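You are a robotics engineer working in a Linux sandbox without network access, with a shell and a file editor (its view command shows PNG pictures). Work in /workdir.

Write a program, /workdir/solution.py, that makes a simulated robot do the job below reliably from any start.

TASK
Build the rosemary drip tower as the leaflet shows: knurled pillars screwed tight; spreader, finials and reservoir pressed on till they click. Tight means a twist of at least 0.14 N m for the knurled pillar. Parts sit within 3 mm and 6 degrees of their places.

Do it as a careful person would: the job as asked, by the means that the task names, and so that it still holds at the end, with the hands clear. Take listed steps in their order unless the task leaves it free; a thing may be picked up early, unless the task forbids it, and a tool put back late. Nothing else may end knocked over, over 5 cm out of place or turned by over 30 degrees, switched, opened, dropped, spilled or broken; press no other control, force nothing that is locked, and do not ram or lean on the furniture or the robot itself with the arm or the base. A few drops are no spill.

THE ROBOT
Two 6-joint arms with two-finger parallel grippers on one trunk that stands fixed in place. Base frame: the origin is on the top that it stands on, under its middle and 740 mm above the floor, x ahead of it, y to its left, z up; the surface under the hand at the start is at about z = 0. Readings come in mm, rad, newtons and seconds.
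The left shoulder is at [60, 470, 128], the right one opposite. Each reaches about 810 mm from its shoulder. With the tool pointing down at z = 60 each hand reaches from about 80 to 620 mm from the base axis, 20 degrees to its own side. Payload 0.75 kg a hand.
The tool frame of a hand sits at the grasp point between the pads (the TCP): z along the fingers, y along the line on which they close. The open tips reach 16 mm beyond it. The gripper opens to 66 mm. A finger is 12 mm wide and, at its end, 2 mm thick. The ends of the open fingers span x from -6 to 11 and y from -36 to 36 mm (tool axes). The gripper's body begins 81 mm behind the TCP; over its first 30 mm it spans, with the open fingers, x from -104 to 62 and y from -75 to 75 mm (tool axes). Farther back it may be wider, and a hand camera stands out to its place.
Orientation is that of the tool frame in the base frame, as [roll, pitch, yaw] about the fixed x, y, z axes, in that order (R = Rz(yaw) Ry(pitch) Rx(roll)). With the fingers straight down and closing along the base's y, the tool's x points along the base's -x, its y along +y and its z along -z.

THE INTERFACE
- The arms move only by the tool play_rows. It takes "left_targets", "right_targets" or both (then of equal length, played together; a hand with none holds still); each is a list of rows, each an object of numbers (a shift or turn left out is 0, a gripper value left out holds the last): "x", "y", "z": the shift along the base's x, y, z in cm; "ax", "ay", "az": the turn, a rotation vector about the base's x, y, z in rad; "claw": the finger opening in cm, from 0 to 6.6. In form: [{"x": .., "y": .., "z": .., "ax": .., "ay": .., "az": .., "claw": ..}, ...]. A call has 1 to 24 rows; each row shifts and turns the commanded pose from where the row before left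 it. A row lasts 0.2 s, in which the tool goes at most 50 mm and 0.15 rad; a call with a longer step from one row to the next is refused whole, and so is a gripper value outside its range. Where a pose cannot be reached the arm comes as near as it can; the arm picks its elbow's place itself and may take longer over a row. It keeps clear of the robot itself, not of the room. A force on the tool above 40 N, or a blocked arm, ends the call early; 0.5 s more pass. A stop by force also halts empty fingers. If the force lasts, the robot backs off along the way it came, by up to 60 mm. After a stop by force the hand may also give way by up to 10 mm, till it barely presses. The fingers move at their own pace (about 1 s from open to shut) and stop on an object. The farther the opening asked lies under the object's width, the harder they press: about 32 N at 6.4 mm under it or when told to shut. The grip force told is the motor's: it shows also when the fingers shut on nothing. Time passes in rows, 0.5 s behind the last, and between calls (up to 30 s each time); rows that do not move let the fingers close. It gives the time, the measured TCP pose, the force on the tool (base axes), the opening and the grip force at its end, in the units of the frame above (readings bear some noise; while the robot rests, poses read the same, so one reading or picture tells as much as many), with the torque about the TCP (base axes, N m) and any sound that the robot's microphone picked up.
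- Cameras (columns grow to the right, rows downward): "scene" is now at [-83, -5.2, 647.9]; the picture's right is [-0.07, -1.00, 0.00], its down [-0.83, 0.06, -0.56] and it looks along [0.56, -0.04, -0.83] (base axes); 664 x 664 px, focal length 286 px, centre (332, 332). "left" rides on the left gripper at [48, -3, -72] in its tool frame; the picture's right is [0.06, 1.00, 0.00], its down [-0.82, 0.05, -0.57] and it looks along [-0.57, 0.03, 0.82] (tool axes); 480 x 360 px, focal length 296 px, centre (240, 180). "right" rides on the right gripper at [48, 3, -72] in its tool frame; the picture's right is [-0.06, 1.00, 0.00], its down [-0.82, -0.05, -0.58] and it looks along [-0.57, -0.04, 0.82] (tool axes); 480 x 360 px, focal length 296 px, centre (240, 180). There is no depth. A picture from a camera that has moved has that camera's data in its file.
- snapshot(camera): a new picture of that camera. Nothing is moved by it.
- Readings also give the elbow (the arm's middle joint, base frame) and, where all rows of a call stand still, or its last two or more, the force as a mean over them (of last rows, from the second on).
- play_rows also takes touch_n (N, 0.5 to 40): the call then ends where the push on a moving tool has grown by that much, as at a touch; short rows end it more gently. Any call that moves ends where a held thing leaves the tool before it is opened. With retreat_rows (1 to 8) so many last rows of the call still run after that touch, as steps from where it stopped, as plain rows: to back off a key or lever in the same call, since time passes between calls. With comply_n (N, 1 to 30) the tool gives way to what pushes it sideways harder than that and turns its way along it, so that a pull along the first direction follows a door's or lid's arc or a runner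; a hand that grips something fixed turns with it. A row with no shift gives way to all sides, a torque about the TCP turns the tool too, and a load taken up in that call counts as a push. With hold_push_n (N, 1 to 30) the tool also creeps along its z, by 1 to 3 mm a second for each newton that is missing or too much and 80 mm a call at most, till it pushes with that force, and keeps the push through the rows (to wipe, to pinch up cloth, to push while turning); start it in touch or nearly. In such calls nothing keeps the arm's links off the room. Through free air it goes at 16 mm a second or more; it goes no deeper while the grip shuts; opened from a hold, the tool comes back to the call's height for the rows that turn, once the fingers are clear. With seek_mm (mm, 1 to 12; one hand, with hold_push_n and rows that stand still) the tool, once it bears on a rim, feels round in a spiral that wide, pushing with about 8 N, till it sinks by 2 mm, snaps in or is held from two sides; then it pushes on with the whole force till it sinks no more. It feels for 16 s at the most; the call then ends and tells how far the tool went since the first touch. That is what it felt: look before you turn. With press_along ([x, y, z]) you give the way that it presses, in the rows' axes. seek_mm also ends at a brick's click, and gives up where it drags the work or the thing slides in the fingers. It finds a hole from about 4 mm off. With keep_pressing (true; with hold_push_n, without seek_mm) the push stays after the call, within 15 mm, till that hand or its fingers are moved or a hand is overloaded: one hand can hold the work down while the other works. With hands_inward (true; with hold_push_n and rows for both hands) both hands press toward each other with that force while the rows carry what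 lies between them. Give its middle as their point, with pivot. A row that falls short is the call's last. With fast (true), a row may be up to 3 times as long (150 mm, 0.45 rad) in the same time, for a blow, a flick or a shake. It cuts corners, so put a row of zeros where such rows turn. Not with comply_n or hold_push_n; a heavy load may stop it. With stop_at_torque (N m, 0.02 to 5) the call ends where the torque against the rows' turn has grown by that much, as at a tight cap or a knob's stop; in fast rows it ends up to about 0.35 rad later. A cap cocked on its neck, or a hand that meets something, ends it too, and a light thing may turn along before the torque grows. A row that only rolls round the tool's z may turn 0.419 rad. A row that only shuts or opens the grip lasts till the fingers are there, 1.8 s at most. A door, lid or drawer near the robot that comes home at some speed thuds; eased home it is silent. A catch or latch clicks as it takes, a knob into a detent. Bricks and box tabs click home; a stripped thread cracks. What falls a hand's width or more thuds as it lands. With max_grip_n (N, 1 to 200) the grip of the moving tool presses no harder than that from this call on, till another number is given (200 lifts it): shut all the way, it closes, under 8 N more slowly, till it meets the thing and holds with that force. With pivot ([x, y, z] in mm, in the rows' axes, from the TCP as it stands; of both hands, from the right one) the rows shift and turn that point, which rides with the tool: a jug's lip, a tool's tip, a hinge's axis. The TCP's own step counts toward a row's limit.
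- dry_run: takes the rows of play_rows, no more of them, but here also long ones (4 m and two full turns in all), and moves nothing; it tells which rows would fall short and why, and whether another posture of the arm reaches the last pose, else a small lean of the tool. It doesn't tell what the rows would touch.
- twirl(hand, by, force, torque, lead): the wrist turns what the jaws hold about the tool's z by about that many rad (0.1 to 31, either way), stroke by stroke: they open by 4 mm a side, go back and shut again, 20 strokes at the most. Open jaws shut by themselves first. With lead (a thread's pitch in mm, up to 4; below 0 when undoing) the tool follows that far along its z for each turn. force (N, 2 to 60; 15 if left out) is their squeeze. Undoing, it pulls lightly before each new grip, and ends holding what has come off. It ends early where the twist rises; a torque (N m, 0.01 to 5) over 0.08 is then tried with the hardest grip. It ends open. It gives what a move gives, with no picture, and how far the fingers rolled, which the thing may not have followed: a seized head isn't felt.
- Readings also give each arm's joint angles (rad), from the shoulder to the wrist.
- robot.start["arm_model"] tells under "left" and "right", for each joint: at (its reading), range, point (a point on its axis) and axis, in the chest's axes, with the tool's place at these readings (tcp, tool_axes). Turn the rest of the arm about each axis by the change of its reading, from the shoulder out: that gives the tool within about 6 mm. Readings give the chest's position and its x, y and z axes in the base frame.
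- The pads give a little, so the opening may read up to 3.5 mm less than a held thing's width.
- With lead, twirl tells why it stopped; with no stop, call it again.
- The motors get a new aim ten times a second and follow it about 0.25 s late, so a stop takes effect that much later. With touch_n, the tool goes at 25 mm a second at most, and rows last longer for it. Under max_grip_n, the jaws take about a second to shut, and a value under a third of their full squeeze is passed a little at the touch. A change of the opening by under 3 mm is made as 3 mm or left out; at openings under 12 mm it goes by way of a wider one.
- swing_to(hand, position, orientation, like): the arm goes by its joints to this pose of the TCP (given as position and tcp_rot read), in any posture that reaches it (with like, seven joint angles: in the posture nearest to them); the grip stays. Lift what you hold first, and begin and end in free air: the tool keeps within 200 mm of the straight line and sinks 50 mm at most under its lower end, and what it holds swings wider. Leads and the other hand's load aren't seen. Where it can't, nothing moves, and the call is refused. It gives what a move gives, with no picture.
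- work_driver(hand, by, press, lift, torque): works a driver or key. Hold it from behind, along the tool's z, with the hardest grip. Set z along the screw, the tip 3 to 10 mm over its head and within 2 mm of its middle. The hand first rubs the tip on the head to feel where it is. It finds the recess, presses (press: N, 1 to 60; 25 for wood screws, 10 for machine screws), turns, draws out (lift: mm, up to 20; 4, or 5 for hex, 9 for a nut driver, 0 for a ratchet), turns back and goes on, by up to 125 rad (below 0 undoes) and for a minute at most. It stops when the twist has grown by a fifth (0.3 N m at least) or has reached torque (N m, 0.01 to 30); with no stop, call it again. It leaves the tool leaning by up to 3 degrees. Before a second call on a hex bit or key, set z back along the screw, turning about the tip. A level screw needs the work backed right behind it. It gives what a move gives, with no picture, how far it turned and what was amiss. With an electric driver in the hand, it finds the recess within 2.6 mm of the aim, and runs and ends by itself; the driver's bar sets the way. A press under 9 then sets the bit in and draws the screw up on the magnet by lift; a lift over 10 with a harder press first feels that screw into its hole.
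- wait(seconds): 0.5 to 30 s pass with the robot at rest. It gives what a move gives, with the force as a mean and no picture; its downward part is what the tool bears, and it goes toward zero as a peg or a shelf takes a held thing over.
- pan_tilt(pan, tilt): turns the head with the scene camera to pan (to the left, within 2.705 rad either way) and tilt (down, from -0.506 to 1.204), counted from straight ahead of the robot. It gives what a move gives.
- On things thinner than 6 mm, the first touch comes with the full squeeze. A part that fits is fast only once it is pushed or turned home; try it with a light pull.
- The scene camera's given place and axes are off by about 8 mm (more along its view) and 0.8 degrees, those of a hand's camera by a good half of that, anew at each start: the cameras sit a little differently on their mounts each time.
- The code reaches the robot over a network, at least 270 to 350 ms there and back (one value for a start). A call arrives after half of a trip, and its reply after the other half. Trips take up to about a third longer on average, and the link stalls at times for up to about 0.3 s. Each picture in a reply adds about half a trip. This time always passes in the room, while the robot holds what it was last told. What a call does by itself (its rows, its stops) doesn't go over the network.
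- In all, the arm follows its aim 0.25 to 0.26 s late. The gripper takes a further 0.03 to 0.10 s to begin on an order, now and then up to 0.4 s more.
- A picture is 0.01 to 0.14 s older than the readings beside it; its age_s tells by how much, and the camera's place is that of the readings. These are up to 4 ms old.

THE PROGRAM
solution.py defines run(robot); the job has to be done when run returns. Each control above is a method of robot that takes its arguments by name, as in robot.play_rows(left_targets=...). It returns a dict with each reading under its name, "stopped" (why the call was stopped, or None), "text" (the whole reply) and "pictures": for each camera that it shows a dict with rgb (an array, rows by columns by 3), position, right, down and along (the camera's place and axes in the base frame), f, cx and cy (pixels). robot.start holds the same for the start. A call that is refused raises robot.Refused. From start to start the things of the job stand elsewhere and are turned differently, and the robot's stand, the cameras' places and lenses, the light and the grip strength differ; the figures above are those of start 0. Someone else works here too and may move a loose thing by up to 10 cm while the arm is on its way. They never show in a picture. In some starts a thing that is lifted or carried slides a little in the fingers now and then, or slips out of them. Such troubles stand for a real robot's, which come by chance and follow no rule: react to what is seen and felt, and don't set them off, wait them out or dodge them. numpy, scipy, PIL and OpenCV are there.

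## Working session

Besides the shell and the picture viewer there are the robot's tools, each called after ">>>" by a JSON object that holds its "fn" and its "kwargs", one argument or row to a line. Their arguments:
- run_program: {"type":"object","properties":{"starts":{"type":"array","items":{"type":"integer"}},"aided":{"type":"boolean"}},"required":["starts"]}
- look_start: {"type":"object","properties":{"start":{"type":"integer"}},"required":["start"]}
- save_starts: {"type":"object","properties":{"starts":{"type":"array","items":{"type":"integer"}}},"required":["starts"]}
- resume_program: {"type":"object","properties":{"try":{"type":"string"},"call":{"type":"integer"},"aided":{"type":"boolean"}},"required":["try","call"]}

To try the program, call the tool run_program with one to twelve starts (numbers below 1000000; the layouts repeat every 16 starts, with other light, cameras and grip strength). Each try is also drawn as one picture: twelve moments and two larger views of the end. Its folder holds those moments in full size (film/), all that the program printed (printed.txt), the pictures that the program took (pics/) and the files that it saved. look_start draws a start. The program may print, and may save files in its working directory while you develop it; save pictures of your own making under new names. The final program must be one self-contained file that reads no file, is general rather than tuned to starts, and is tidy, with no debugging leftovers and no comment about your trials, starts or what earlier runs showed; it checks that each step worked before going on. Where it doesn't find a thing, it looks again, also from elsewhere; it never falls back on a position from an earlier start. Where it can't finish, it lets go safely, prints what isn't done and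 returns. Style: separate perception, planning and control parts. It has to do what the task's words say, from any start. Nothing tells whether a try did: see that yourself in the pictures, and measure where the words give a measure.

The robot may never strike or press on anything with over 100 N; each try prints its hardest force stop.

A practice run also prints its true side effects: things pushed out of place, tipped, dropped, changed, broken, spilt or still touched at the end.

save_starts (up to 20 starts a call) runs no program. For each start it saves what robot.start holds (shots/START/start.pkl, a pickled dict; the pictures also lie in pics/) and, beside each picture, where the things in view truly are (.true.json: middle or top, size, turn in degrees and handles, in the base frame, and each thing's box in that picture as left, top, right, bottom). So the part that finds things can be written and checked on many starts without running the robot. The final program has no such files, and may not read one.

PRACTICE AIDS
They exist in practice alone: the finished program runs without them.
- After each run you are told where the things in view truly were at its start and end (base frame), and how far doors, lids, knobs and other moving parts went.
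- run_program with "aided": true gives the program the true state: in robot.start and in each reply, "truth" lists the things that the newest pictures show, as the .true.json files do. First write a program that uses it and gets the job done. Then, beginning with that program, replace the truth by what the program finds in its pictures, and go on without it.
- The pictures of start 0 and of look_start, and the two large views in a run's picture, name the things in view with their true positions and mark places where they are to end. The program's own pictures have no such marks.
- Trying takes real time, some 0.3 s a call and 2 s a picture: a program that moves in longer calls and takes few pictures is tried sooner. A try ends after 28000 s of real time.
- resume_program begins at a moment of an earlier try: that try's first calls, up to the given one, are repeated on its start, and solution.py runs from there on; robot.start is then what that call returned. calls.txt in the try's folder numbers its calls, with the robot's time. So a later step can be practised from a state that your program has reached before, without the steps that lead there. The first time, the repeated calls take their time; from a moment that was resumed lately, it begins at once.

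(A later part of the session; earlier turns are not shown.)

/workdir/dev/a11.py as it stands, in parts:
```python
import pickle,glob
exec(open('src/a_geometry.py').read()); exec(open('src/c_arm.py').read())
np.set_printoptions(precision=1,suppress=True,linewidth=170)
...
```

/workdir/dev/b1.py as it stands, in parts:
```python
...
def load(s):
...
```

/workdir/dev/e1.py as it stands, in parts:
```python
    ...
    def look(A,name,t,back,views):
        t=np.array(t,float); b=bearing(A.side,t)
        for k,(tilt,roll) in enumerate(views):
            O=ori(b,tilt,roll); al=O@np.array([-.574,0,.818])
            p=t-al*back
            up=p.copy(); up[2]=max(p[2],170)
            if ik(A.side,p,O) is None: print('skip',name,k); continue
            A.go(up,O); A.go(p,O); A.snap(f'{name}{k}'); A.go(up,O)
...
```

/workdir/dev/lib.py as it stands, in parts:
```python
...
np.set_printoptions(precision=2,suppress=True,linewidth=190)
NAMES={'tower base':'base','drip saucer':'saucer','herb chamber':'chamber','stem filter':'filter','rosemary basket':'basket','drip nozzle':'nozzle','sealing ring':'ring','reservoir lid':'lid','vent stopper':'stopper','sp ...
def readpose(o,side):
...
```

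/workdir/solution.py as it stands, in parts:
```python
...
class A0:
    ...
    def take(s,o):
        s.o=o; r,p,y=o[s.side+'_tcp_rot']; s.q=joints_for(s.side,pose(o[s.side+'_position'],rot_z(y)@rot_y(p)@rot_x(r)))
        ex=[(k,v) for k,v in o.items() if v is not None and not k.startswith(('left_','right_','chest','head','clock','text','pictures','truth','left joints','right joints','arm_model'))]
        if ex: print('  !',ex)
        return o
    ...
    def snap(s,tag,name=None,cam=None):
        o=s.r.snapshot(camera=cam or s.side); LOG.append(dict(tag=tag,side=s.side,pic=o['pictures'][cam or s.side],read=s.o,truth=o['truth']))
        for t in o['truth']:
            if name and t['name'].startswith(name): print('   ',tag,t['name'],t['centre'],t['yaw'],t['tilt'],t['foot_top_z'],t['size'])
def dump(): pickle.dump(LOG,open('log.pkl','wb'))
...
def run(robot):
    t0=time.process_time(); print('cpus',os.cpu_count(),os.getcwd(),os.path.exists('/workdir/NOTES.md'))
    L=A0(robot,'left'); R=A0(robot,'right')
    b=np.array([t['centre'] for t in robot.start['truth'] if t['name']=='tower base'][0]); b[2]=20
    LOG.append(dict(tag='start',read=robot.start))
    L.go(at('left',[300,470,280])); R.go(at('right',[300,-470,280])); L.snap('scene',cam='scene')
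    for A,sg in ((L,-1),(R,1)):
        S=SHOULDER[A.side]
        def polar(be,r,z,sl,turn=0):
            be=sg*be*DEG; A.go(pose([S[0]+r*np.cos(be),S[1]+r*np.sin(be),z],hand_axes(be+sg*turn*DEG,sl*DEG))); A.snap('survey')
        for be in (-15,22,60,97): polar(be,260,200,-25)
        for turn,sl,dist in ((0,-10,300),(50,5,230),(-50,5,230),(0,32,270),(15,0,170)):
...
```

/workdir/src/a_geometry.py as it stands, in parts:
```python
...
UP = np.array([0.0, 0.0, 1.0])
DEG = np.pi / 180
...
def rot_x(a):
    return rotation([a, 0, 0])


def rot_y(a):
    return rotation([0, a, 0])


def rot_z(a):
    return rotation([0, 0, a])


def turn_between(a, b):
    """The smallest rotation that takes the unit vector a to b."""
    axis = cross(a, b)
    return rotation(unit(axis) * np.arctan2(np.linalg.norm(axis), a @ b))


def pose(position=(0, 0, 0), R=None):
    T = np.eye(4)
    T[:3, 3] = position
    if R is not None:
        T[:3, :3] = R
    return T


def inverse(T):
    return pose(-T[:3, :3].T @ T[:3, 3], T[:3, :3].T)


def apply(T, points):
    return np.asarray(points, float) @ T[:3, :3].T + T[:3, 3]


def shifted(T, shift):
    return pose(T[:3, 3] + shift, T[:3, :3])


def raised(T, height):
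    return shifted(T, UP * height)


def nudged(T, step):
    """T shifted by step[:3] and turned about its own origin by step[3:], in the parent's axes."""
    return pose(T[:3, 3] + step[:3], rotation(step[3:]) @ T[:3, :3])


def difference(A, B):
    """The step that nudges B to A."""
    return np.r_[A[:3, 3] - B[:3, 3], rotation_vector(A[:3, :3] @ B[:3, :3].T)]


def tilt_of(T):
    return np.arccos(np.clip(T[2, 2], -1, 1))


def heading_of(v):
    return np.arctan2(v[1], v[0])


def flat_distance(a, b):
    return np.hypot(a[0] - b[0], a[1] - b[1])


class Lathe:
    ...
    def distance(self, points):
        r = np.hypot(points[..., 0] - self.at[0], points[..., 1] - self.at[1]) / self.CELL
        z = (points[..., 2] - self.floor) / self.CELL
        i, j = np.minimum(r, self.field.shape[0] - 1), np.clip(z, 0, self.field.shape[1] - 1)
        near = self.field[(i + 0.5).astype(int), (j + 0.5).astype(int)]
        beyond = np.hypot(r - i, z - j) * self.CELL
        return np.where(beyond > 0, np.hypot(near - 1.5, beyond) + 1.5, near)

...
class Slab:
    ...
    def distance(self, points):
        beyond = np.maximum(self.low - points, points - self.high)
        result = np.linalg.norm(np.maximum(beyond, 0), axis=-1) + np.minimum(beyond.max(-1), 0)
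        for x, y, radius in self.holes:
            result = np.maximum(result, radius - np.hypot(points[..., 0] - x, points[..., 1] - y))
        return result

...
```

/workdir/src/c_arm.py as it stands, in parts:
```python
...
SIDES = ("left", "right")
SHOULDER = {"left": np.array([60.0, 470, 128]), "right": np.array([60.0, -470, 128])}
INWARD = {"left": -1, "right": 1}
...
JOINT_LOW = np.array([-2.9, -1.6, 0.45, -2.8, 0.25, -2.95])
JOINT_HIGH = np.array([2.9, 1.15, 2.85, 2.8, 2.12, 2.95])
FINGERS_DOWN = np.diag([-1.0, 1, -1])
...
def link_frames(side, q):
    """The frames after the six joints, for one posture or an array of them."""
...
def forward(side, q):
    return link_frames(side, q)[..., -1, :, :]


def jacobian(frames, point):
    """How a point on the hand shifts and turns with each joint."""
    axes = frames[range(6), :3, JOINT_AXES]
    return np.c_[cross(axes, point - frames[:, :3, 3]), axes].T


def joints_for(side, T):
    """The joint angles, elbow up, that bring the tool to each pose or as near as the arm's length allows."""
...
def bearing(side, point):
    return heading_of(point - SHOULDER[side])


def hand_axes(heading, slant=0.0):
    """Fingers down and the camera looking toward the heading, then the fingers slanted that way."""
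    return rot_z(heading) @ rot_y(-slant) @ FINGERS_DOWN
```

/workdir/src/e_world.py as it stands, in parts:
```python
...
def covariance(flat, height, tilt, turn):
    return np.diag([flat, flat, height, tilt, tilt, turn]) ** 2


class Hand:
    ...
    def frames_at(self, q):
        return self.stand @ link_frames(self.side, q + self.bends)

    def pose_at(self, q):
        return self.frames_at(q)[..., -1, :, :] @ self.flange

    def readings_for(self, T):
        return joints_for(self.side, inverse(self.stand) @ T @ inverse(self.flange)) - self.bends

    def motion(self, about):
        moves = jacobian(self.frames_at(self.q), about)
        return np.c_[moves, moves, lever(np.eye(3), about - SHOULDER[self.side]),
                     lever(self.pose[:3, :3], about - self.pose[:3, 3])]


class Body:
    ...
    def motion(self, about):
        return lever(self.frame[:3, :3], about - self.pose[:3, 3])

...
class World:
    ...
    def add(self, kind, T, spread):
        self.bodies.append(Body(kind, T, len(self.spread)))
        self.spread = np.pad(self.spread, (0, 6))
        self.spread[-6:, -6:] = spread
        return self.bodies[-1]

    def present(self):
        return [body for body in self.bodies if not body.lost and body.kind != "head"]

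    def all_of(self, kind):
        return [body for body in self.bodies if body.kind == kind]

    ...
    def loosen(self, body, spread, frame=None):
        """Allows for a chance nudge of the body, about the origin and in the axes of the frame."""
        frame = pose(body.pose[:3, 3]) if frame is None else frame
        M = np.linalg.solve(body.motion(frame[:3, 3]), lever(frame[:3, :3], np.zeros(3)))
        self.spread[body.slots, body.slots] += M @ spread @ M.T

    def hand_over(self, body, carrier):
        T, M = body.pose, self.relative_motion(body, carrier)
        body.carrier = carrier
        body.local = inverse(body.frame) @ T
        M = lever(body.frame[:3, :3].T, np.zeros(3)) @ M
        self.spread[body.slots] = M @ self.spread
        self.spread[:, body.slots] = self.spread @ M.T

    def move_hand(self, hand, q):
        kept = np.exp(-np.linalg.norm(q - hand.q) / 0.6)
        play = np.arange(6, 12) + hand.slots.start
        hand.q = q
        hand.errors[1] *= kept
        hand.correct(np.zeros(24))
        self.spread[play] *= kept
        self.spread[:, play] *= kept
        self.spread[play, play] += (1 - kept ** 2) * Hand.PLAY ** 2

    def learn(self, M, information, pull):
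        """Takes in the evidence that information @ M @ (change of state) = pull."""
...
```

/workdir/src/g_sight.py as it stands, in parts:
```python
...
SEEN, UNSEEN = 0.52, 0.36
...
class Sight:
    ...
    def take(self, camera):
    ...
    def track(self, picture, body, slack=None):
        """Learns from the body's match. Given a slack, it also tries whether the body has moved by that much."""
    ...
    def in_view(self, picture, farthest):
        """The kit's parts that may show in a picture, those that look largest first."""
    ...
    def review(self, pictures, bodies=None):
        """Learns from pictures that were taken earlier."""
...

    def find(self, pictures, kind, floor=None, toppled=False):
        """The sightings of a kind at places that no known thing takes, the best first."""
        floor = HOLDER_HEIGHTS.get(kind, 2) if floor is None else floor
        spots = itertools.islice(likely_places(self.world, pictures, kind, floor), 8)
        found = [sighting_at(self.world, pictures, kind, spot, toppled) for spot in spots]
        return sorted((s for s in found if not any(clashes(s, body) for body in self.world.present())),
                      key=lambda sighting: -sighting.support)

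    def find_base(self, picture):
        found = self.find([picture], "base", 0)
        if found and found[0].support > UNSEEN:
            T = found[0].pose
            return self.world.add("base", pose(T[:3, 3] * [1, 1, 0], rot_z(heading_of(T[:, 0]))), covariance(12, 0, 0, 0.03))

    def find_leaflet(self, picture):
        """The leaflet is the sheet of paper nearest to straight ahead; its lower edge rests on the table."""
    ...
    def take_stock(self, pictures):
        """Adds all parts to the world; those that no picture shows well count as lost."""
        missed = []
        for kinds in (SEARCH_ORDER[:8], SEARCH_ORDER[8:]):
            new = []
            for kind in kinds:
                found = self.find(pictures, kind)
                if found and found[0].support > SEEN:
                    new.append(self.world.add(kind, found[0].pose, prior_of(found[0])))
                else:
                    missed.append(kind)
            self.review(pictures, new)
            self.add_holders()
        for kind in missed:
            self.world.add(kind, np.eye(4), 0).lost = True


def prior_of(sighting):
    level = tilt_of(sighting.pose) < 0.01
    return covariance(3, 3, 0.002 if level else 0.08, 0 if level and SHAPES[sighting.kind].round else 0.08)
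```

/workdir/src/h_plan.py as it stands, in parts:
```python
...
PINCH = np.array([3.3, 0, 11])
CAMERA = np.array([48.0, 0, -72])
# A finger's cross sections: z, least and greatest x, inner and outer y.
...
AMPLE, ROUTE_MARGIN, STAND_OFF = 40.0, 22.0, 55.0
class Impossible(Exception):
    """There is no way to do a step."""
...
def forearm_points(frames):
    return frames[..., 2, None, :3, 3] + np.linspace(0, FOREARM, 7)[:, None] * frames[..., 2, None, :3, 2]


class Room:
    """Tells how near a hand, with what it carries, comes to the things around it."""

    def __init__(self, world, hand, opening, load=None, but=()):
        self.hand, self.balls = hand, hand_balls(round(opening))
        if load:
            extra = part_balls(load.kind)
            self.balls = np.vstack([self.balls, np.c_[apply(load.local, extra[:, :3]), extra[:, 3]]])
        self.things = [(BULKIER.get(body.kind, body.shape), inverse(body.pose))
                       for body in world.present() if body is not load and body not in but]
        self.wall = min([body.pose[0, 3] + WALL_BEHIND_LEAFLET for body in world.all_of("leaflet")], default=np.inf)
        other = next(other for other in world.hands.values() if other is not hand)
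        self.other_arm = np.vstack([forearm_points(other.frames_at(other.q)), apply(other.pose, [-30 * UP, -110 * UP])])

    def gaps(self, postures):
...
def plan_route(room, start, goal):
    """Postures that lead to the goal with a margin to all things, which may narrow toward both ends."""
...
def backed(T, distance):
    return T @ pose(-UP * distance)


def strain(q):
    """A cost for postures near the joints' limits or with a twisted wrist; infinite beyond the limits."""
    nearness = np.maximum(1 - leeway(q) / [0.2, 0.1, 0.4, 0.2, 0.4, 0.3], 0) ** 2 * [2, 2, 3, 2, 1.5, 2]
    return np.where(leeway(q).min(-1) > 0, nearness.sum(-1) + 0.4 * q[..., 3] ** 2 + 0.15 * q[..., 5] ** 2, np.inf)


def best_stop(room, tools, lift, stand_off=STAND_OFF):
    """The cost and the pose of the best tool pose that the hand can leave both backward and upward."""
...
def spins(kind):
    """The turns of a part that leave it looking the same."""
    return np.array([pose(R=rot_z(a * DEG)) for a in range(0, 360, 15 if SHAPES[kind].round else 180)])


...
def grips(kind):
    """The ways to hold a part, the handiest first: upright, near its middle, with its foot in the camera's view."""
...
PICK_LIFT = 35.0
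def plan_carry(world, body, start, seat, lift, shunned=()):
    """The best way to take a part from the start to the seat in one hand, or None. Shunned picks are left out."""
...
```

```bash
cd /workdir && cat > src/i_control.py <<'E'
# ======================================================================================
# Control: moving soft arms with friction in their joints
# ======================================================================================

# How far a joint's aim leads before the joint moves (rad), and how stiff the joint is (N mm / rad).
FRICTION_BAND = np.array([1, 9, 4, 1.5, 2, 0.5]) / 1000
STIFFNESS = np.array([43, 265, 240, 15, 45, 10]) * 1000.0
ROW_NAMES, ROW_UNITS = ("x", "y", "z", "ax", "ay", "az"), np.repeat([0.1, 1], 3)


class Mishap(Exception):
    """Something went otherwise than planned; the step may be tried again."""


def sag(q):
    """How far each joint's aim has to lie from a posture for the arm to bear its own weight there."""
    hand = np.sin(q[1] + q[2] + q[4] * np.cos(q[3]))
    forearm = np.sin(q[1] + q[2])
    return -np.array([0, 16 * np.sin(q[1] + 0.2) + 9 * forearm + 2 * hand, 10 * forearm + 2 * hand, 0, 10 * hand, 0]) / 1000


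class Arm:
    """Moves one hand. Its lead is how far the joints' aims lie ahead of their readings, apart from the sag."""

    def __init__(self, robot, world, hand):
        self.robot, self.world, self.hand, self.side = robot, world, hand, hand.side
        self.lead, self.load, self.clicks = np.zeros(6), None, 0
        self.note(robot.start)

    def note(self, reply):
        self.reply = reply
        self.clicks += "click" in reply["text"]
        for side, hand in self.world.hands.items():
            roll, pitch, yaw = reply[f"{side}_tcp_rot"]
            T = pose(reply[f"{side}_position"], rot_z(yaw) @ rot_y(pitch) @ rot_x(roll))
            self.world.move_hand(hand, joints_for(side, T))
            hand.opening = reply[f"{side}_width"]

    def play(self, aims, **options):
        """Takes the joints' aims through the given postures, a row for each."""
        poses = forward(self.side, [q + sag(q) for q in (self.hand.q + self.lead, *aims)])
        rows = [dict(zip(ROW_NAMES, difference(b, a) * ROW_UNITS)) for a, b in zip(poses, poses[1:])]
        for first in range(0, len(rows), 24):
            self.send(rows[first:first + 24], aims[:first + 24][-1], **options)

    def send(self, rows, aim, **options):
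        self.note(self.robot.play_rows(**{f"{self.side}_targets": rows}, **options))
        trouble = self.reply["stopped"] or next((why for name, why in self.reply.items() if "out of reach" in name), None)
        self.lead = np.zeros(6) if trouble else aim - self.hand.q
        if trouble:
            raise Mishap(trouble)

    def open_to(self, opening):
        self.send([{"claw": opening / 10}], self.hand.q + self.lead)

    def follow(self, postures):
        """Goes through free air, with each joint's aim ahead by its friction band."""
        moves = np.diff([self.hand.q, *postures], axis=0)
        self.play(postures + FRICTION_BAND * np.clip(moves / 0.002, -1, 1))
        self.lead = np.clip(self.lead, -FRICTION_BAND, FRICTION_BAND)

    def travel(self, T):
        """Goes to a pose by a planned route, easing in and out of each leg."""
        room = Room(self.world, self.hand, self.hand.opening, self.load)
        corners = [self.hand.q, *plan_route(room, self.hand.q, self.hand.readings_for(T))]
        postures = []
        for a, b in zip(corners, corners[1:]):
            for count in itertools.count(2):
                leg = a + np.outer(np.cumsum([0, 0.5, *[1] * (count - 2), 0.5]) / (count - 1), b - a)
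                poses = forward(self.side, leg)
                steps = np.array([difference(*pair) for pair in zip(poses, poses[1:])]).reshape(-1, 2, 3)
                if np.all(np.linalg.norm(steps, axis=2) < [34, 0.115]):
                    break
            postures.extend(leg[1:])
        self.follow(postures)

    def glide(self, T, stride=15):
        """Goes to a pose in a straight line."""
        step = difference(T, self.hand.pose)
        count = int(max(np.linalg.norm(step[:3]) / stride, np.linalg.norm(step[3:]) / 0.08)) + 1
        self.follow([self.hand.readings_for(nudged(self.hand.pose, step * (k + 1) / count)) for k in range(count)])

    def nudge(self, step):
        """Shifts the aim by a small step, whether the hand follows or not."""
        aim = self.hand.q + self.lead
        count = int(max(np.linalg.norm(step[:3]) / 6, np.linalg.norm(step[3:]) / 0.05)) + 1
        self.play(np.linspace(aim, self.hand.readings_for(nudged(self.hand.pose, step)) + self.lead, count + 1)[1:])

    def close_in(self, goal, way, stops, tolerance=0.5):
        """Comes along the way, by stops at these distances before the goal, and settles on the last one."""
        for stop in stops:
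            self.nudge(difference(shifted(goal, -way * stop), self.hand.pose) * [0.9, 0.9, 1, 0.7, 0.7, 0.7])
        for _ in range(6):
            left = difference(shifted(goal, -way * stops[-1]), self.hand.pose)
            if np.hypot(*left[:2]) < tolerance and left[2] > -0.7:
                break
            self.nudge(np.r_[0.9 * left[:2], min(left[2], 0), 0, 0, 0])

    def height_above(self, goal):
        return self.hand.pose[2, 3] - goal[2, 3]

    def lower(self, goal, free):
        """Feeds down to the goal till something bears the hand, steering only while it is above the free height.

        Gives how far the aim has gone on beyond the hand.
        """
        lag = 0
        while (height := self.height_above(goal)) > 0 and lag < 3.5:
            step = np.clip(height, 1, 3)
            aside = difference(goal, self.hand.pose)[:2] * (0.7 if height > free else 0)
            self.nudge(np.r_[aside, -step, 0, 0, 0])
            lag = max(0, lag + step - height + self.height_above(goal))
        return lag

    def give(self, force):
        """How far the joints give under a downward push of the pads."""
        return jacobian(self.hand.frames_at(self.hand.q), apply(self.hand.pose, PINCH))[2] * -force / STIFFNESS

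    def bear(self, goal, force):
        """Pushes straight down with a force, on the upright line through the goal."""
        here, give = self.hand.readings_for(raised(goal, self.height_above(goal))), self.give(force)
        aim = here + give + FRICTION_BAND * np.clip(give / 0.003, -1, 1)
        self.play(np.linspace(self.hand.q + self.lead, aim, 3)[1:])

    def roll(self, angle, **options):
        """Turns the last joint alone."""
        aim = self.hand.q + self.lead
        self.play(np.linspace(aim, aim + np.eye(6)[5] * angle, int(abs(angle) / 0.14) + 2)[1:], **options)


E
cat > src/j_job.py <<'E'
# ======================================================================================
# The job
# ======================================================================================

SURVEY_NEAR = [(bearing_ * DEG, 260, 200, -25 * DEG) for bearing_ in (-15, 22, 60, 97)]
SURVEY_FAR = [(bearing_ * DEG, 390, 210, -10 * DEG) for bearing_ in (82, 62, 42, 22, 2, -16)]
BASE_VIEWS = [(0, -10 * DEG, 300), (50 * DEG, 5 * DEG, 230), (-50 * DEG, 5 * DEG, 230), (0, 32 * DEG, 270)]
TIGHT = 0.2


def say(*words):
    print(*words, flush=True)


class Job:
    def __init__(self, robot):
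        self.robot, self.world = robot, World()
        self.sight = Sight(robot, self.world)
        self.arms = {side: Arm(robot, self.world, hand) for side, hand in self.world.hands.items()}
        self.tower = {}

    def park(self, arm):
        rest = pose((300, SHOULDER[arm.side][1], 280), hand_axes(0))
        if np.linalg.norm(difference(rest, arm.hand.pose)) > 30:
            arm.travel(rest)

    def call_on(self, side):
        """Gives the arm of that side, with the other one out of its way."""
        for arm in self.arms.values():
            if arm.side != side:
                self.park(arm)
        return self.arms[side]

    def survey(self):
        for arm in self.arms.values():
            self.park(arm)
        overview = self.sight.take("scene")
        base, leaflet = self.sight.find_base(overview), self.sight.find_leaflet(overview)
        self.tower["base"] = [base]
        close, wide = [], []
        for side in SIDES:
            arm = self.call_on(side)
            for pictures, views in ((wide, [sweep_view(side, *view) for view in SURVEY_NEAR]),
                                    (close, [view_of(side, base.middle, *view, 150) for view in BASE_VIEWS]),
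                                    (wide, [sweep_view(side, *view) for view in SURVEY_FAR])):
                for view in views:
                    arm.travel(view)
                    pictures.append(self.sight.take(side))
        pictures = [*close, *wide, overview]
        self.sight.review(pictures)
        self.sight.track(overview, leaflet)
        self.sight.take_stock(pictures)

    def seat(self, step, number):
        """The body that will carry a step's part, and the part's pose on it."""
        hosts = self.tower[step.host]
        if step.count > len(hosts):
            return hosts[0], hosts[0].pose @ pose((self.studs[number], 0, step.height))
        if step.count < len(hosts):
            a, b = (apply(host.pose, UP * step.height) for host in hosts)
            return self.tower["base"][0], pose((a + b) / 2, rot_z(heading_of(b - a)))
        return hosts[number], pose(apply(hosts[number].pose, UP * step.height))

    def choose(self, step, number, shunned):
        loose = [body for body in self.world.all_of(step.kind) if not body.carrier and not body.lost]
        plans = [(carry, body) for body in loose
                 if (carry := plan_carry(self.world, body, body.pose, self.seat(step, number)[1], clearing(step), shunned))]
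        if not plans:
            raise Impossible(f"no grip for the {step.kind}")
        return min(plans, key=lambda plan: plan[0].cost)

    def pick(self, arm, body, carry):
        hand, grip = arm.hand, inverse(body.pose) @ carry.pick
        arm.travel(backed(carry.pick, STAND_OFF))
        arm.open_to(carry.grip.opening)
        if not self.sight.look(arm.side, body):
            raise Mishap(f"the {body.kind} is not where it was")
        way = carry.pick[:3, 2]
        arm.close_in(body.pose @ grip, way, [30], 3)
        if not self.sight.look(arm.side, body):
            raise Mishap(f"the {body.kind} is not where it was")
        arm.close_in(body.pose @ grip, way, [12, 4, 0], 0.8)
        say("  at grip", difference(hand.pose, body.pose @ grip)[:3])
        arm.open_to(0)
        say("  width", hand.opening, carry.grip.width)
        self.world.grasp(body, hand)
        arm.load = body

    def place(self, arm, body, step, number, opening):
        hand = arm.hand
        arm.glide(raised(hand.pose, PICK_LIFT), 7)
        self.sight.look(arm.side, body)
        room = Room(self.world, hand, opening, but=[body])
        cost, tool = best_stop(room, self.seat(step, number)[1] @ spins(body.kind) @ inverse(body.local), clearing(step), 35)
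        say("  place cost", cost)
        spin = inverse(self.seat(step, number)[1]) @ tool @ body.local

        def goal():
            return self.seat(step, number)[1] @ spin @ inverse(body.local)

        arm.travel(raised(goal(), clearing(step) + 12))
        self.sight.look(arm.side, body)
        arm.close_in(goal(), -UP, [clearing(step), step.depth + 8], 2)
        self.sight.look(arm.side, body)
        arm.close_in(goal(), -UP, [step.depth + 5, step.depth + 2.5], 0.4)
        self.sight.look(arm.side, body)
        say("  at mouth", difference(hand.pose, goal())[:3])
        lag = arm.lower(goal(), step.depth - 2)
        say("  lowered", difference(hand.pose, goal())[:3], "lag", round(lag, 1))
        if step.fit == "click":
            line, clicks = hand.pose, arm.clicks
            for force in range(8, 36, 4):
                arm.bear(line, force)
                say("   press", force, difference(hand.pose, goal())[:3], arm.reply[f"{arm.side}_wrist_force"], arm.clicks)
                if arm.clicks > clicks:
                    break
            arm.bear(line, 0)
        elif lag > 1.5:
            arm.nudge(np.r_[UP * lag, 0, 0, 0])
        self.sight.look(arm.side, body)
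        self.let_go(arm, opening, self.seat(step, number)[0])

    def let_go(self, arm, opening, host):
        body, arm.load = arm.load, None
        self.world.hand_over(body, host)
        arm.open_to(opening)
        self.world.loosen(body, covariance(0.7, 1.5, 0.02, 0.01))
        self.world.loosen(self.tower["base"][0], covariance(1.5, 0, 0, 0.015))
        arm.glide(backed(arm.hand.pose, 35), 8)
        self.sight.look(arm.side, body)

    def screw(self, pillar):
        hand, grip = plan_twist(self.world, pillar)
        arm = self.call_on(hand.side)
        arm.travel(backed(pillar.pose @ grip, STAND_OFF + 10))
        arm.open_to(40)
        self.sight.look(arm.side, pillar)
        for _ in range(7):
            arm.close_in(upright(pillar.pose) @ grip, -UP, [12, 4, 0] if _ == 0 else [0], 0.8)
            line = hand.pose
            arm.open_to(0)
            arm.bear(line, 12)
            try:
                arm.roll(2.8 - hand.q[5], stop_at_torque=TIGHT)
                tight = False
            except Mishap as mishap:
                say("  ", mishap)
                tight = True
            say("  stroke", hand.q[5], hand.pose[:3, 3], arm.reply[f"{arm.side}_torque"], arm.reply[f"{arm.side}_wrist_force"])
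            arm.bear(hand.pose, 0)
            arm.open_to(40)
            if tight:
                break
            arm.roll(-2.6 - hand.q[5])
            self.world.loosen(self.tower["base"][0], covariance(1.5, 0, 0, 0.015))
            self.world.loosen(pillar, covariance(0.3, 1, 0.01, 0))
            self.sight.look(arm.side, pillar)
        self.world.loosen(self.tower["base"][0], covariance(3, 0, 0, 0.04))
        self.world.loosen(pillar, covariance(0.3, 1, 0.01, 0))
        arm.glide(backed(hand.pose, 60), 10)
        self.sight.look(arm.side, pillar)

    def fit(self, step, number):
        carry, body = self.choose(step, number, [])
        arm = self.call_on(carry.hand.side)
        say(step.kind, arm.side, round(180 - tilt_of(carry.place) / DEG), "t", arm.reply["clock"])
        self.pick(arm, body, carry)
        self.place(arm, body, step, number, carry.grip.opening)
        if step.fit == "screw":
            self.screw(body)
        say("  seated", difference(body.pose, self.seat(step, number)[1])[:3], round(tilt_of(body.pose) / DEG, 1))
        self.tower.setdefault(step.kind, []).append(body)

    def build(self):
        self.survey()
        base, pillar = self.tower["base"][0], self.world.all_of("knurled pillar")[0]
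        self.studs = sorted((-SPAN, SPAN), key=lambda x: -flat_distance(apply(base.pose, (x, 0, 0)), pillar.middle))
        for step in STEPS:
            for number in range(step.count):
                self.fit(step, number)
        for arm in self.arms.values():
            self.park(arm)


def run(robot):
    Job(robot).build()
E
cat >> src/h_plan.py <<'E'
def clearing(step):
    """How far above its seat a part is clear of the tower."""
    return step.depth + 15 + 27 * (step.kind == "filter")


def plan_twist(world, pillar):
    """The hand that best stands upright over a pillar, and its pose in the pillar's frame with the wrist wound back."""
    options = []
    for hand in world.hands.values():
        q = hand.readings_for(pose(apply(pillar.pose, UP * (HOLDS[pillar.kind][0][2] + 16)), FINGERS_DOWN))
        options.append((strain(q * [1, 1, 1, 1, 1, 0]), hand, inverse(pillar.pose) @ hand.pose_at(np.r_[q[:5], -2.6])))
    cost, hand, grip = min(options, key=lambda option: option[0])
    if cost == np.inf:
        raise Impossible("no hand can stand over the pillar")
    return hand, grip


def sweep_view(side, inward, distance, height, slant):
    heading = INWARD[side] * inward
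    return pose(SHOULDER[side] * [1, 1, 0] + rot_z(heading) @ [distance, 0, height], hand_axes(heading, slant))


def view_of(side, point, inward, slant, distance, lowest):
    """A pose within reach whose camera looks at the point as nearly from the given side and distance as it can."""
    axes = hand_axes(bearing(side, point) + INWARD[side] * inward, slant)
    T = pose(point, axes) @ pose(-CAMERA - GAZE * distance)
    q = joints_for(side, raised(T, max(lowest - T[2, 3], 0)))
    return forward(side, np.clip(q, JOINT_LOW + 0.15, JOINT_HIGH - 0.05))


E
python3 - <<'E'
s=open('src/h_plan.py').read()
s=s.replace('CAMERA = np.array([48.0, 0, -72])','CAMERA, GAZE = np.array([48.0, 0, -72]), np.array([-0.574, 0, 0.818])')
open('src/h_plan.py','w').write(s)
s=open('src/a_geometry.py').read()
s=s.replace('''def heading_of''','''def upright(T):
    return pose(T[:3, 3], turn_between(T[:3, 2], UP) @ T[:3, :3])


def heading_of''')
open('src/a_geometry.py','w').write(s)
s=open('src/e_world.py').read()
s=s.replace('''    def move_hand(''','''    def grasp(self, body, hand):
        """The shutting pads centre a part between them and turn it square to them."""
        self.hand_over(body, hand)
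        self.loosen(body, np.diag([0.7, 5, 0.7, 0.1, 0.03, 0.1]) ** 2, hand.pose)
        ends = [(0, 0, -30), (0, 0, 30)] + [(60, 0, 0)] * (not body.shape.round)
        self.confine(body, hand, apply(body.pose, body.shape.middle + ends), hand.pose[:3, 1], hand.pose[:3, 3], 0.5)

    def confine(self, body, other, points, normal, origin, doubt):
        """Takes in that some points of a body lie in a plane that rides with the other thing."""
        M = np.array([normal @ (self.motion(body, point) - self.motion(other, point))[:3] for point in points])
        self.learn(M, np.eye(len(M)) / doubt ** 2, (origin - points) @ normal / doubt ** 2)

    def floors(self, kind, point):
        """The heights at which a loose part may stand at that point."""
        slabs = [(body.shape.solids[0], body.pose) for body in self.present()
                 if body.kind in ("board", "rack", "base", "dark shelf", "pale shelf") and body.kind != kind]
        tops = [T[2, 3] + slab.high[2] for slab, T in slabs
                if slab.distance(apply(inverse(T), point) * [1, 1, 0] + UP * 4) < 0]
        return np.array([0, HOLDER_HEIGHTS.get(kind, 0), *tops])

    def move_hand(''')
open('src/e_world.py','w').write(s)
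s=open('src/g_sight.py').read()
s=s.replace('''    def find(self''','''    def look(self, side, focus):
        """Learns from a new picture of a hand's camera, and tells whether that shows the body in focus."""
        picture = self.take(side)
        others = [body for body in self.in_view(picture, 380) if body is not focus][:6]
        for body in others:
            self.track(picture, body)
        held = focus.carrier is picture.holder
        match = self.track(picture, focus, covariance(2, 3, 0.08, 0.03) if held else covariance(6, 1, 0.01, 0.05))
        return bool(match and match.support > UNSEEN)

    def find(self''')
s=s.replace('new.append(self.world.add(kind, found[0].pose, prior_of(found[0])))','new.append(self.world.add(kind, *self.settled(found[0])))')
s=s[:s.index('\ndef prior_of')]+'''    def settled(self, sighting):
        """The pose and covariance of a sighted part, stood on the floor that it is about level with."""
        T, shape = sighting.pose, SHAPES[sighting.kind]
        floors = self.world.floors(sighting.kind, sighting.middle)
        if tilt_of(T) < 9 * DEG:
            T = upright(pose(sighting.middle, T[:3, :3])) @ pose(-shape.middle)
        rises = floors - min(apply(T, solid.corners)[:, 2].min() for solid in shape.solids)
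        rise, level = rises[abs(rises).argmin()], tilt_of(T) < 0.01
        rests = abs(rise) < 5
        return raised(T, rise * rests), covariance(4, (0.2 if level else 1) if rests else 3, 0.002 if level else 0.08,
                                                   0 if level and shape.round else 0.08)


'''
open('src/g_sight.py','w').write(s)
E
cd dev; (python3 b9.py 0 1 2 4 5 7 & python3 b9.py 9 10 11 12 14 15; wait) | cut -c1-420
```

```text
9 11 [0.51 0.42 0.16] leaf [532. -13.   4.] [] [('reservoir', [534.0, -410.0, 27.0], 0), ('finial', [495.0, 150.0, 11.0], 0), ('finial', [198.0, 92.0, 11.0], 0), ('spreader', [349.0, -165.0, 5.0], 0)]
10 11 [0.35 0.29 0.16] leaf [523. -13.   2.] [] [('reservoir', [528.0, -278.0, 27.0], 0), ('finial', [277.0, 264.0, 19.0], 0), ('finial', [528.0, 353.0, 11.0], 0), ('spreader', [168.0, 300.0, 5.0], 0)]
11 11 [0.7  0.42 0.18] leaf [525. -12.   5.] [] [('reservoir', [346.0, -219.0, 27.0], 0), ('finial', [488.0, 279.0, 11.0], 0), ('finial', [214.0, 358.0, 11.0], 0), ('spreader', [482.0, 217.0, 5.0], 0)]
12 11 [1.03 1.17 0.13] leaf [521. -58.   2.] [] [('reservoir', [272.0, -193.0, 27.0], 0), ('finial', [278.0, 312.0, 11.0], 0), ('finial', [415.0, 61.0, 11.0], 0), ('spreader', [363.0, 306.0, 5.0], 0)] lid[ 3.03  3.29 -0.43] tilt 0/0
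14 12 [0.38 0.68 0.11] leaf [472.  22.   4.] [] [('reservoir', [152.0, 97.0, 27.0], 0), ('finial', [68.0, 337.0, 11.0], 0), ('finial', [138.0, 312.0, 11.0], 0), ('spreader', [510.0, 343.0, 5.0], 0)]
15 10 [1.55 1.27 0.11] leaf [518. -14.   6.] [] [('reservoir', [288.0, -266.0, 27.0], 0), ('finial', [223.0, 222.0, 11.0], 0), ('finial', [108.0, 16.0, 11.0], 0), ('spreader', [164.0, 83.0, 5.0], 0)] saucer[-3.31 -2.85 -0.23] tilt 0/0
0 11 [0.41 0.63 0.18] leaf [527. -11.   4.] [] [('reservoir', [362.0, -205.0, 27.0], 0), ('finial', [113.0, 336.0, 11.0], 0), ('finial', [105.0, 93.0, 11.0], 0), ('spreader', [179.0, 286.0, 5.0], 0)]
1 12 [0.6  0.3  0.18] leaf [532. -12.   4.] [] [('reservoir', [293.0, -355.0, 28.0], 0), ('finial', [130.0, -4.0, 11.0], 0), ('finial', [223.0, 127.0, 11.0], 0), ('spreader', [182.0, -84.0, 5.0], 0)] knurled pillar[ 3.47  0.86 -3.66] tilt 0/0
2 12 [0.72 0.49 0.13] leaf [ 479. -108.    3.] [] [('reservoir', [234.0, -403.0, 27.0], 0), ('finial', [78.0, 141.0, 11.0], 0), ('finial', [218.0, 80.0, 19.0], 0), ('spreader', [120.0, -42.0, 5.0], 0)]
4 12 [1.65 1.19 0.09] leaf [530.  36.   2.] [] [('reservoir', [200.0, -279.0, 27.0], 0), ('finial', [179.0, 157.0, 11.0], 0), ('finial', [141.0, 53.0, 11.0], 0), ('spreader', [205.0, 207.0, 5.0], 0)]
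5 11 [1.26 1.14 0.13] leaf [476. -60.   4.] [] [('reservoir', [287.0, -233.0, 27.0], 0), ('finial', [35.0, 105.0, 11.0], 0), ('finial', [353.0, 301.0, 11.0], 0), ('spreader', [220.0, 270.0, 13.0], 0)] beaker[ 2.34 -1.22  5.  ] tilt 0/0
7 11 [0.57 0.68 0.17] leaf [472.  43.   5.] [] [('reservoir', [244.0, -97.0, 27.0], 0), ('finial', [84.0, 241.0, 11.0], 0), ('finial', [237.0, 399.0, 10.0], 15), ('spreader', [120.0, 302.0, 5.0], 0)] filter[-349.12 -368.61    5.1 ] tilt 0/0 finial[-0.6   0.78  1.27] tilt 15/90
```

```bash
cd /workdir && cat > dev/tail.py <<'E'

# ---- dev harness ----
import pickle, time, os, traceback, copy, types
np.set_printoptions(precision=1,suppress=True,linewidth=190)
NAMES={'tower base':'base','drip saucer':'saucer','herb chamber':'chamber','stem filter':'filter','rosemary basket':'basket','drip nozzle':'nozzle','sealing ring':'ring','reservoir lid':'lid','vent stopper':'stopper','spreader disc':'spreader'}
LOG=[]; LOOKS=[]
class Spy:
    def __init__(s,r): s.r=r; s.start=r.start; s.Refused=r.Refused; s.n=0
    def __getattr__(s,name):
        def call(**kw):
            o=getattr(s.r,name)(**kw); s.n+=1; s.last=o
            LOG.append((s.n,name,kw,{k:v for k,v in o.items() if k not in('pictures','text') and not k.startswith(('chest','head')) and (k!='truth' or name=='snapshot')}))
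            ex=[(k,v) for k,v in o.items() if v is not None and not k.startswith(('left_','right_','chest','head','clock','text','pictures','truth','left joints','right joints','arm_model','stopped in'))]
            if ex: print('   !',s.n,str(ex)[:260],flush=True)
            return o
        return call
class Pk(pickle.Pickler):
    def persistent_id(s,o):
        if isinstance(o,Spy): return ('robot',)
        if isinstance(o,Shape): return ('shape',[k for k in SHAPES if SHAPES[k] is o][0])
        if isinstance(o,type) and globals().get(o.__name__) is o and o.__module__==Spy.__module__: return ('class',o.__name__)
class Un(pickle.Unpickler):
    def persistent_load(s,p): return s.robot if p[0]=='robot' else SHAPES[p[1]] if p[0]=='shape' else globals()[p[1]]
import io
def frozen(o):
    f=io.BytesIO(); Pk(f).dump(o); return f.getvalue()
_look,_track,_take=Sight.look,Sight.track,Sight.take
def take(s,camera):
    s.seen=[]; p=_take(s,camera); p.n=s.robot.n; return p
def track(s,picture,body,*a,**k):
    m=_track(s,picture,body,*a,**k); s.seen.append((s.world.bodies.index(body),m and (m.support,m.share,m.count))); return m
def look(s,side,focus,*a,**k):
    before=frozen(s); n=s.robot.n+1
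    r=_look(s,side,focus,*a,**k); W=s.world; h=W.hands[side]; truth=s.robot.last.get('truth')
    LOOKS.append(dict(n=n,side=side,focus=W.bodies.index(focus),cam=h.pose@h.mount,mount=h.mount,tool=h.pose,opening=h.opening,wood=s.wood[side],bodies=[(b.kind,b.pose,b.lost) for b in W.bodies],seen=s.seen,truth=truth))
    if KEEP: os.makedirs('looks',exist_ok=True); open(f'looks/{n}.pkl','wb').write(before)
    m=dict(s.seen).get(W.bodies.index(focus)); txt=''
    for b in {focus,W.all_of('base')[0]}:
        T=[t for t in truth or [] if NAMES.get(t['name'],t['name'])==b.kind]
        if T:
            t=min(T,key=lambda t:np.linalg.norm(b.middle-t['centre']))
            if np.linalg.norm(b.middle-t['centre'])<60 or len(W.all_of(b.kind))==1: txt+=f" | {b.kind[:4]} err {b.middle-t['centre']} tilt {tilt_of(b.pose)/DEG:.0f}/{t['tilt']} z {t['foot_top_z'][0]}"
    print('    look',n,'%.2f/%.2f'%m[:2] if m else None,txt,flush=True)
    return r
Sight.look,Sight.track,Sight.take=look,track,take
_fit=Job.fit
def fit(s,step,number):
    if len(s.tower.get(step.kind,[]))>number: return
    if STOP and step.kind==STOP: raise SystemExit
    open(f'ck{s.robot.n}.pkl','wb').write(frozen(s)); print(f'== {step.kind} {number} call {s.robot.n} cpu {time.process_time():.0f}',flush=True)
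    return _fit(s,step,number)
Job.fit=fit
def run(robot):
    cv2.setNumThreads(1); spy=Spy(robot); LOG.append((0,'start',{},{k:v for k,v in robot.start.items() if k!='pictures'}))
    try:
        if RESUME:
            u=Un(open(RESUME,'rb')); u.robot=spy; job=u.load(); spy.n=int(RESUME.split('ck')[-1][:-4]); job.survey=lambda:None
            _s=Job.survey; Job.survey=lambda s:None; del job.survey
        else: job=Job(spy)
        job.build()
    except SystemExit: pass
    except BaseException: traceback.print_exc(file=__import__('sys').stdout)
    pickle.dump((LOG,LOOKS),open('log.pkl','wb')); print('cpu',round(time.process_time()),'calls',spy.n)
E
cat > mk <<'E'
#!/bin/bash
# mk [resume-checkpoint] [stop-kind] : dev build
cd /workdir; { echo "import os; os.environ['OPENBLAS_NUM_THREADS']='1'"; cat src/*.py; echo "RESUME='${1:+/workdir/runs/$1.pkl}'; STOP='$2'; KEEP=${KEEP:-1}"; cat dev/tail.py; } > solution.py; python3 -c "import ast;ast.parse(open('solution.py').read())"
E
chmod +x mk; ./mk; df -h /workdir | tail -1
```

```text
/dev/vda        252G  2.5G   79G   3% /
```

>>> {"fn": "run_program", "kwargs": {
  "starts": [0],
  "aided": true
}}

```text
start 0: the program ran to its end; ended at 202 s after 130 calls; force stops 0; side effects: none; picture: runs/013_start0/film.png
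truly, at the start (base frame, mm): tower base middle [237.0, -35.0, 17.0], turned 91.0 degrees; drip saucer middle [69.0, -165.0, 7.0], turned -32.0 degrees; beaker middle [308.0, -307.0, 26.0], turned -44.0 degrees; plain pillar middle [436.0, 146.0, 58.0], turned -92.0 degrees; plain pillar middle [361.0, 148.0, 58.0], turned -92.0 degrees; dark shelf middle [391.0, -1.0, 16.0], turned -97.0 degrees; pale shelf middle [466.0, -10.0, 16.0], turned -97.0 degrees; herb chamber middle [565.0, -304.0, 31.0], turned -163.0 degrees; stem filter middle [272.0, -185.0, 35.0], turned -138.0 degrees; rosemary basket middle [340.0, 311.0, 27.0], turned 73.0 degrees; drip nozzle middle [451.0, -316.0, 46.0], turned -90.0 degrees; sealing ring middle [255.0, 148.0, 10.0], turned 1.0 degrees; reservoir lid middle [217.0, -426.0, 8.0], turned -27.0 degrees; vent stopper middle [451.0, -376.0, 41.0], turned -90.0 degrees; knurled pillar middle [440.0, 286.0, 63.0], turned -92.0 degrees; finial middle [102.0, 93.0, 11.0], turned 145.0 degrees
truly, at the end (base frame, mm): tower base middle [237.0, -35.0, 17.0], turned 91.0 degrees; drip saucer middle [238.0, -34.0, 27.0], turned -62.0 degrees; beaker middle [237.0, -33.0, 51.0], turned -14.0 degrees; plain pillar middle [436.0, 146.0, 58.0], turned -92.0 degrees; plain pillar middle [361.0, 148.0, 58.0], turned -92.0 degrees; dark shelf middle [391.0, -1.0, 16.0], turned -97.0 degrees; pale shelf middle [466.0, -10.0, 16.0], turned -97.0 degrees; herb chamber middle [565.0, -304.0, 31.0], turned -163.0 degrees; stem filter middle [272.0, -185.0, 35.0], turned -138.0 degrees; rosemary basket middle [340.0, 311.0, 27.0], turned 73.0 degrees; sealing ring middle [255.0, 148.0, 10.0], turned 1.0 degrees; reservoir lid middle [217.0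, -426.0, 8.0], turned -27.0 degrees; knurled pillar middle [440.0, 286.0, 63.0], turned -92.0 degrees; finial middle [102.0, 93.0, 11.0], turned 145.0 degrees; knurled pillar middle [438.0, 216.0, 63.0], turned -92.0 degrees; finial middle [108.0, 337.0, 11.0], turned 16.0 degrees
 | sauc err [ 3.5 -0.7 -0.9] tilt 0/1 z 32.0 | base err [ 3.5 -0.9  0. ] tilt 0/0 z 0.0
   ! 87 [('taken', '')]
    look 87 0.57/0.87  | sauc err [ 3.7 -1.2 -1.1] tilt 0/1 z 25.0 | base err [ 3.4 -0.9  0. ] tilt 0/0 z 0.0
  at mouth [-0.7 -0.2  5.2]
  lowered [0.1 1.1 0.4] lag 3.6
   ! 93 [('taken', '')]
    look 93 0.54/0.87  | sauc err [ 3.7 -1.7 -0.8] tilt 0/1 z 20.0 | base err [ 3.4 -1.   0. ] tilt 0/0 z 0.0
   ! 96 [('taken', '')]
    look 96 0.63/1.00  | sauc err [ 2.8 -1.  -0.6] tilt 0/0 z 20.0 | base err [ 3.1 -1.3  0. ] tilt 0/0 z 0.0
  seated [ 0.7  1.3 -0.3] 0.5
== beaker 0 call 96 cpu 14
beaker right 12 t 156.2
   ! 99 [('taken', '')]
    look 99 0.88/0.95  | base err [ 3.1 -1.3  0. ] tilt 0/0 z 0.0 | beak err [ 2.6 -1.4 -0.7] tilt 0/0 z 0.0
   ! 102 [('taken', '')]
    look 102 0.84/1.00  | base err [ 3.1 -1.3  0. ] tilt 0/0 z 0.0 | beak err [ 2.6 -1.4 -0.6] tilt 0/0 z 0.0
  at grip [ 0.2 -0.5  0.1]
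  width 47.3 49.2
   ! 108 [('taken', '')]
    look 108 0.78/0.77  | base err [ 3.1 -1.3  0. ] tilt 0/0 z 0.0 | beak err [ 3.  -1.3 -0.9] tilt 1/0 z 35.0
  place cost 0.029469170821841757
   ! 110 [('taken', '')]
    look 110 0.81/0.76  | base err [ 3.1 -1.4  0. ] tilt 0/0 z 0.0 | beak err [ 3.9 -1.4 -0.4] tilt 1/0 z 65.0
   ! 113 [('taken', '')]
    look 113 0.83/0.76  | base err [ 3.1 -1.5  0. ] tilt 0/0 z 0.0 | beak err [ 3.3 -0.6 -0.5] tilt 0/1 z 41.0
   ! 118 [('taken', '')]
    look 118 0.83/0.76  | base err [ 3.1 -1.5  0. ] tilt 0/0 z 0.0 | beak err [ 3.5 -0.5 -1.3] tilt 0/0 z 35.0
  at mouth [-0.1 -0.3 10.6]
  lowered [-0.2  1.4  0. ] lag 4.3
   ! 127 [('taken', '')]
    look 127 0.82/0.67  | base err [ 3.  -1.5  0. ] tilt 0/0 z 0.0 | beak err [ 3.5 -0.6 -0.9] tilt 0/0 z 25.0
   ! 130 [('taken', '')]
    look 130 0.88/0.90  | base err [ 3.3 -1.6  0. ] tilt 0/0 z 0.0 | beak err [ 3.6 -0.9 -0.9] tilt 0/0 z 25.0
  seated [-0.3  1.4  0. ] 0.3
== knurled pillar 0 call 130 cpu 15
Traceback (most recent call last):
  File "solution.py", line 1815, in run
    job.build()
    ~~~~~~~~~^^
  File "solution.py", line 1748, in build
    self.fit(step, number)
    ~~~~~~~~^^^^^^^^^^^^^^
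  File "solution.py", line 1806, in fit
    return _fit(s,step,number)
  File "solution.py", line 1732, in fit
    carry, body = self.choose(step, number, [])
                  ~~~~~~~~~~~^^^^^^^^^^^^^^^^^^
  File "solution.py", line 1637, in choose
    raise Impossible(f"no grip for the {step.kind}")
<run_path>.Impossible: no grip for the knurled pillar
cpu 16 calls 130
```

```bash
cd /workdir && sed -i "s/'arm_model','stopped in'/'arm_model','stopped in','taken'/" dev/tail.py && cat >> dev/lib.py <<'E'
class Un(pickle.Unpickler):
    robot=None
    def persistent_load(s,p): return s.robot if p[0]=='robot' else SHAPES[p[1]] if p[0]=='shape' else globals()[p[1]]
def thaw(path): return Un(open(f'/workdir/runs/{path}.pkl','rb')).load()
E
cd dev && python3 - <<'E'
from lib import *
J=thaw('013_start0/ck130'); W=J.world
for b in W.bodies: print(b.kind,b.lost,b.pose[:3,3],round(tilt_of(b.pose)/DEG),b.carrier and b.carrier.kind)
st=STEPS[2]; print(J.seat(st,0)[1]); b=W.all_of(st.kind)[0]
for g in grips(b.kind)[:8]:
  for h in W.hands.values():
    room=Room(W,h,g.opening,but=[b]); print(h.side,round(g.cost,1),best_stop(room,b.pose@spins(b.kind)@g.tool,35)[0],best_stop(room,J.seat(st,0)[1]@spins(b.kind)@g.tool,30,35)[0])
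E
```

```text
head False [-85.05  -9.41 654.53] 146 None
pole False [0. 0. 0.] 0 None
arm stand False [ 60. 470.   0.] 0 None
arm stand False [  60. -470.    0.] 0 None
base False [240.28 -36.56   0.  ] 0 None
leaflet False [526.94 -11.87   4.73] 29 None
dark shelf False [394.49  -2.19  11.91] 0 None
pale shelf False [469.97 -11.63  11.9 ] 0 None
plain pillar False [440.86 144.98   8.16] 0 None
plain pillar False [365.59 147.45   8.06] 0 None
knurled pillar False [442.67 214.94   7.94] 0 None
knurled pillar False [444.97 285.08   7.99] 0 None
stopper False [ 453.54 -378.39   27.95] 0 None
nozzle False [ 454.24 -318.25   22.05] 0 None
board False [367.45 216.99   0.  ] 0 None
rack False [ 454.2  -317.63    0.  ] 0 None
rails False [394.3   -2.07   0.  ] 0 None
basket False [344.31 310.5    8.04] 0 None
reservoir False [ 362.12 -205.56   -0.49] 0 None
chamber False [ 568.07 -306.46    0.  ] 0 None
beaker False [240.67 -33.82  24.08] 0 saucer
saucer False [240.96 -35.18  20.08] 0 base
lid False [ 219.49 -428.56   -0.06] 0 None
ring False [259.96 147.88   5.45] 21 None
finial False [112.14 336.68  -0.01] 0 None
finial False [104.73  92.88  -0.12] 0 None
spreader False [179.24 286.33  -0.05] 0 None
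filter False [ 275.24 -187.11    0.52] 0 None
[[  -0.02   -1.      0.    241.49]
 [   1.     -0.02    0.   -104.55]
 [   0.      0.      1.     20.  ]
 [   0.      0.      0.      1.  ]]
left 0.0 0.7430765414707567 inf
right 0.0 inf 0.0006132376414259981
left 0.1 0.0077071942076020715 inf
right 0.1 inf 0.0002197841896182025
left 0.1 0.007681466814840485 inf
right 0.1 inf 0.00023456707351134887
left 0.2 0.08202157241924918 inf
right 0.2 inf 0.0005212584461991213
left 0.4 1.0930002967469208 inf
right 0.4 inf 0.04845940686990742
left 0.8 0.09818699961757978 inf
right 0.8 inf 0.00016678172574160235
left 0.8 0.13846662840587914 inf
right 0.8 inf 0.02992170967381125
left 1.0 1.4089245713171503 inf
right 1.0 inf 0.45000850593796093
```

```bash
cd /workdir && python3 - <<'E'
s=open('src/h_plan.py').read()
s=s.replace('''        other = next(other for other in world.hands.values() if other is not hand)
        self.other_arm = np.vstack([forearm_points(other.frames_at(other.q)), apply(other.pose, [-30 * UP, -110 * UP])])
''','''        other, = set(SIDES) - {hand.side}
        frames = link_frames(other, joints_for(other, rest_pose(other)))
        self.other_arm = np.vstack([forearm_points(frames), apply(frames[-1], [-30 * UP, -110 * UP])])
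''').replace('''class Room:
    """Tells how near a hand, with what it carries, comes to the things around it."""''','''def rest_pose(side):
    return pose((300, SHOULDER[side][1], 280), FINGERS_DOWN)


class Room:
    """Tells how near a hand, with what it carries, comes to the things around it while the other arm rests."""''')
open('src/h_plan.py','w').write(s)
s=open('src/j_job.py').read()
s=s.replace('''        rest = pose((300, SHOULDER[arm.side][1], 280), hand_axes(0))
        if np.linalg.norm(difference(rest, arm.hand.pose)) > 30:
            arm.travel(rest)''','''        if np.linalg.norm(difference(rest_pose(arm.side), arm.hand.pose)) > 40:
            arm.travel(rest_pose(arm.side))''')
open('src/j_job.py','w').write(s)
s=open('dev/tail.py').read()
s=s.replace("LOG=[]; LOOKS=[]","LOG=[]; LOOKS=[]\n_print=print; OUT=open('out.txt','w')\ndef print(*a,**k): _print(*a,file=OUT,flush=True)")
s=s.replace("traceback.print_exc(file=__import__('sys').stdout)","print(traceback.format_exc()); _print(traceback.format_exc()[-300:])").replace("; print('cpu'","; _print('cpu'")
open('dev/tail.py','w').write(s)
E
./mk 013_start0/ck130
```

```text
(no output)
```

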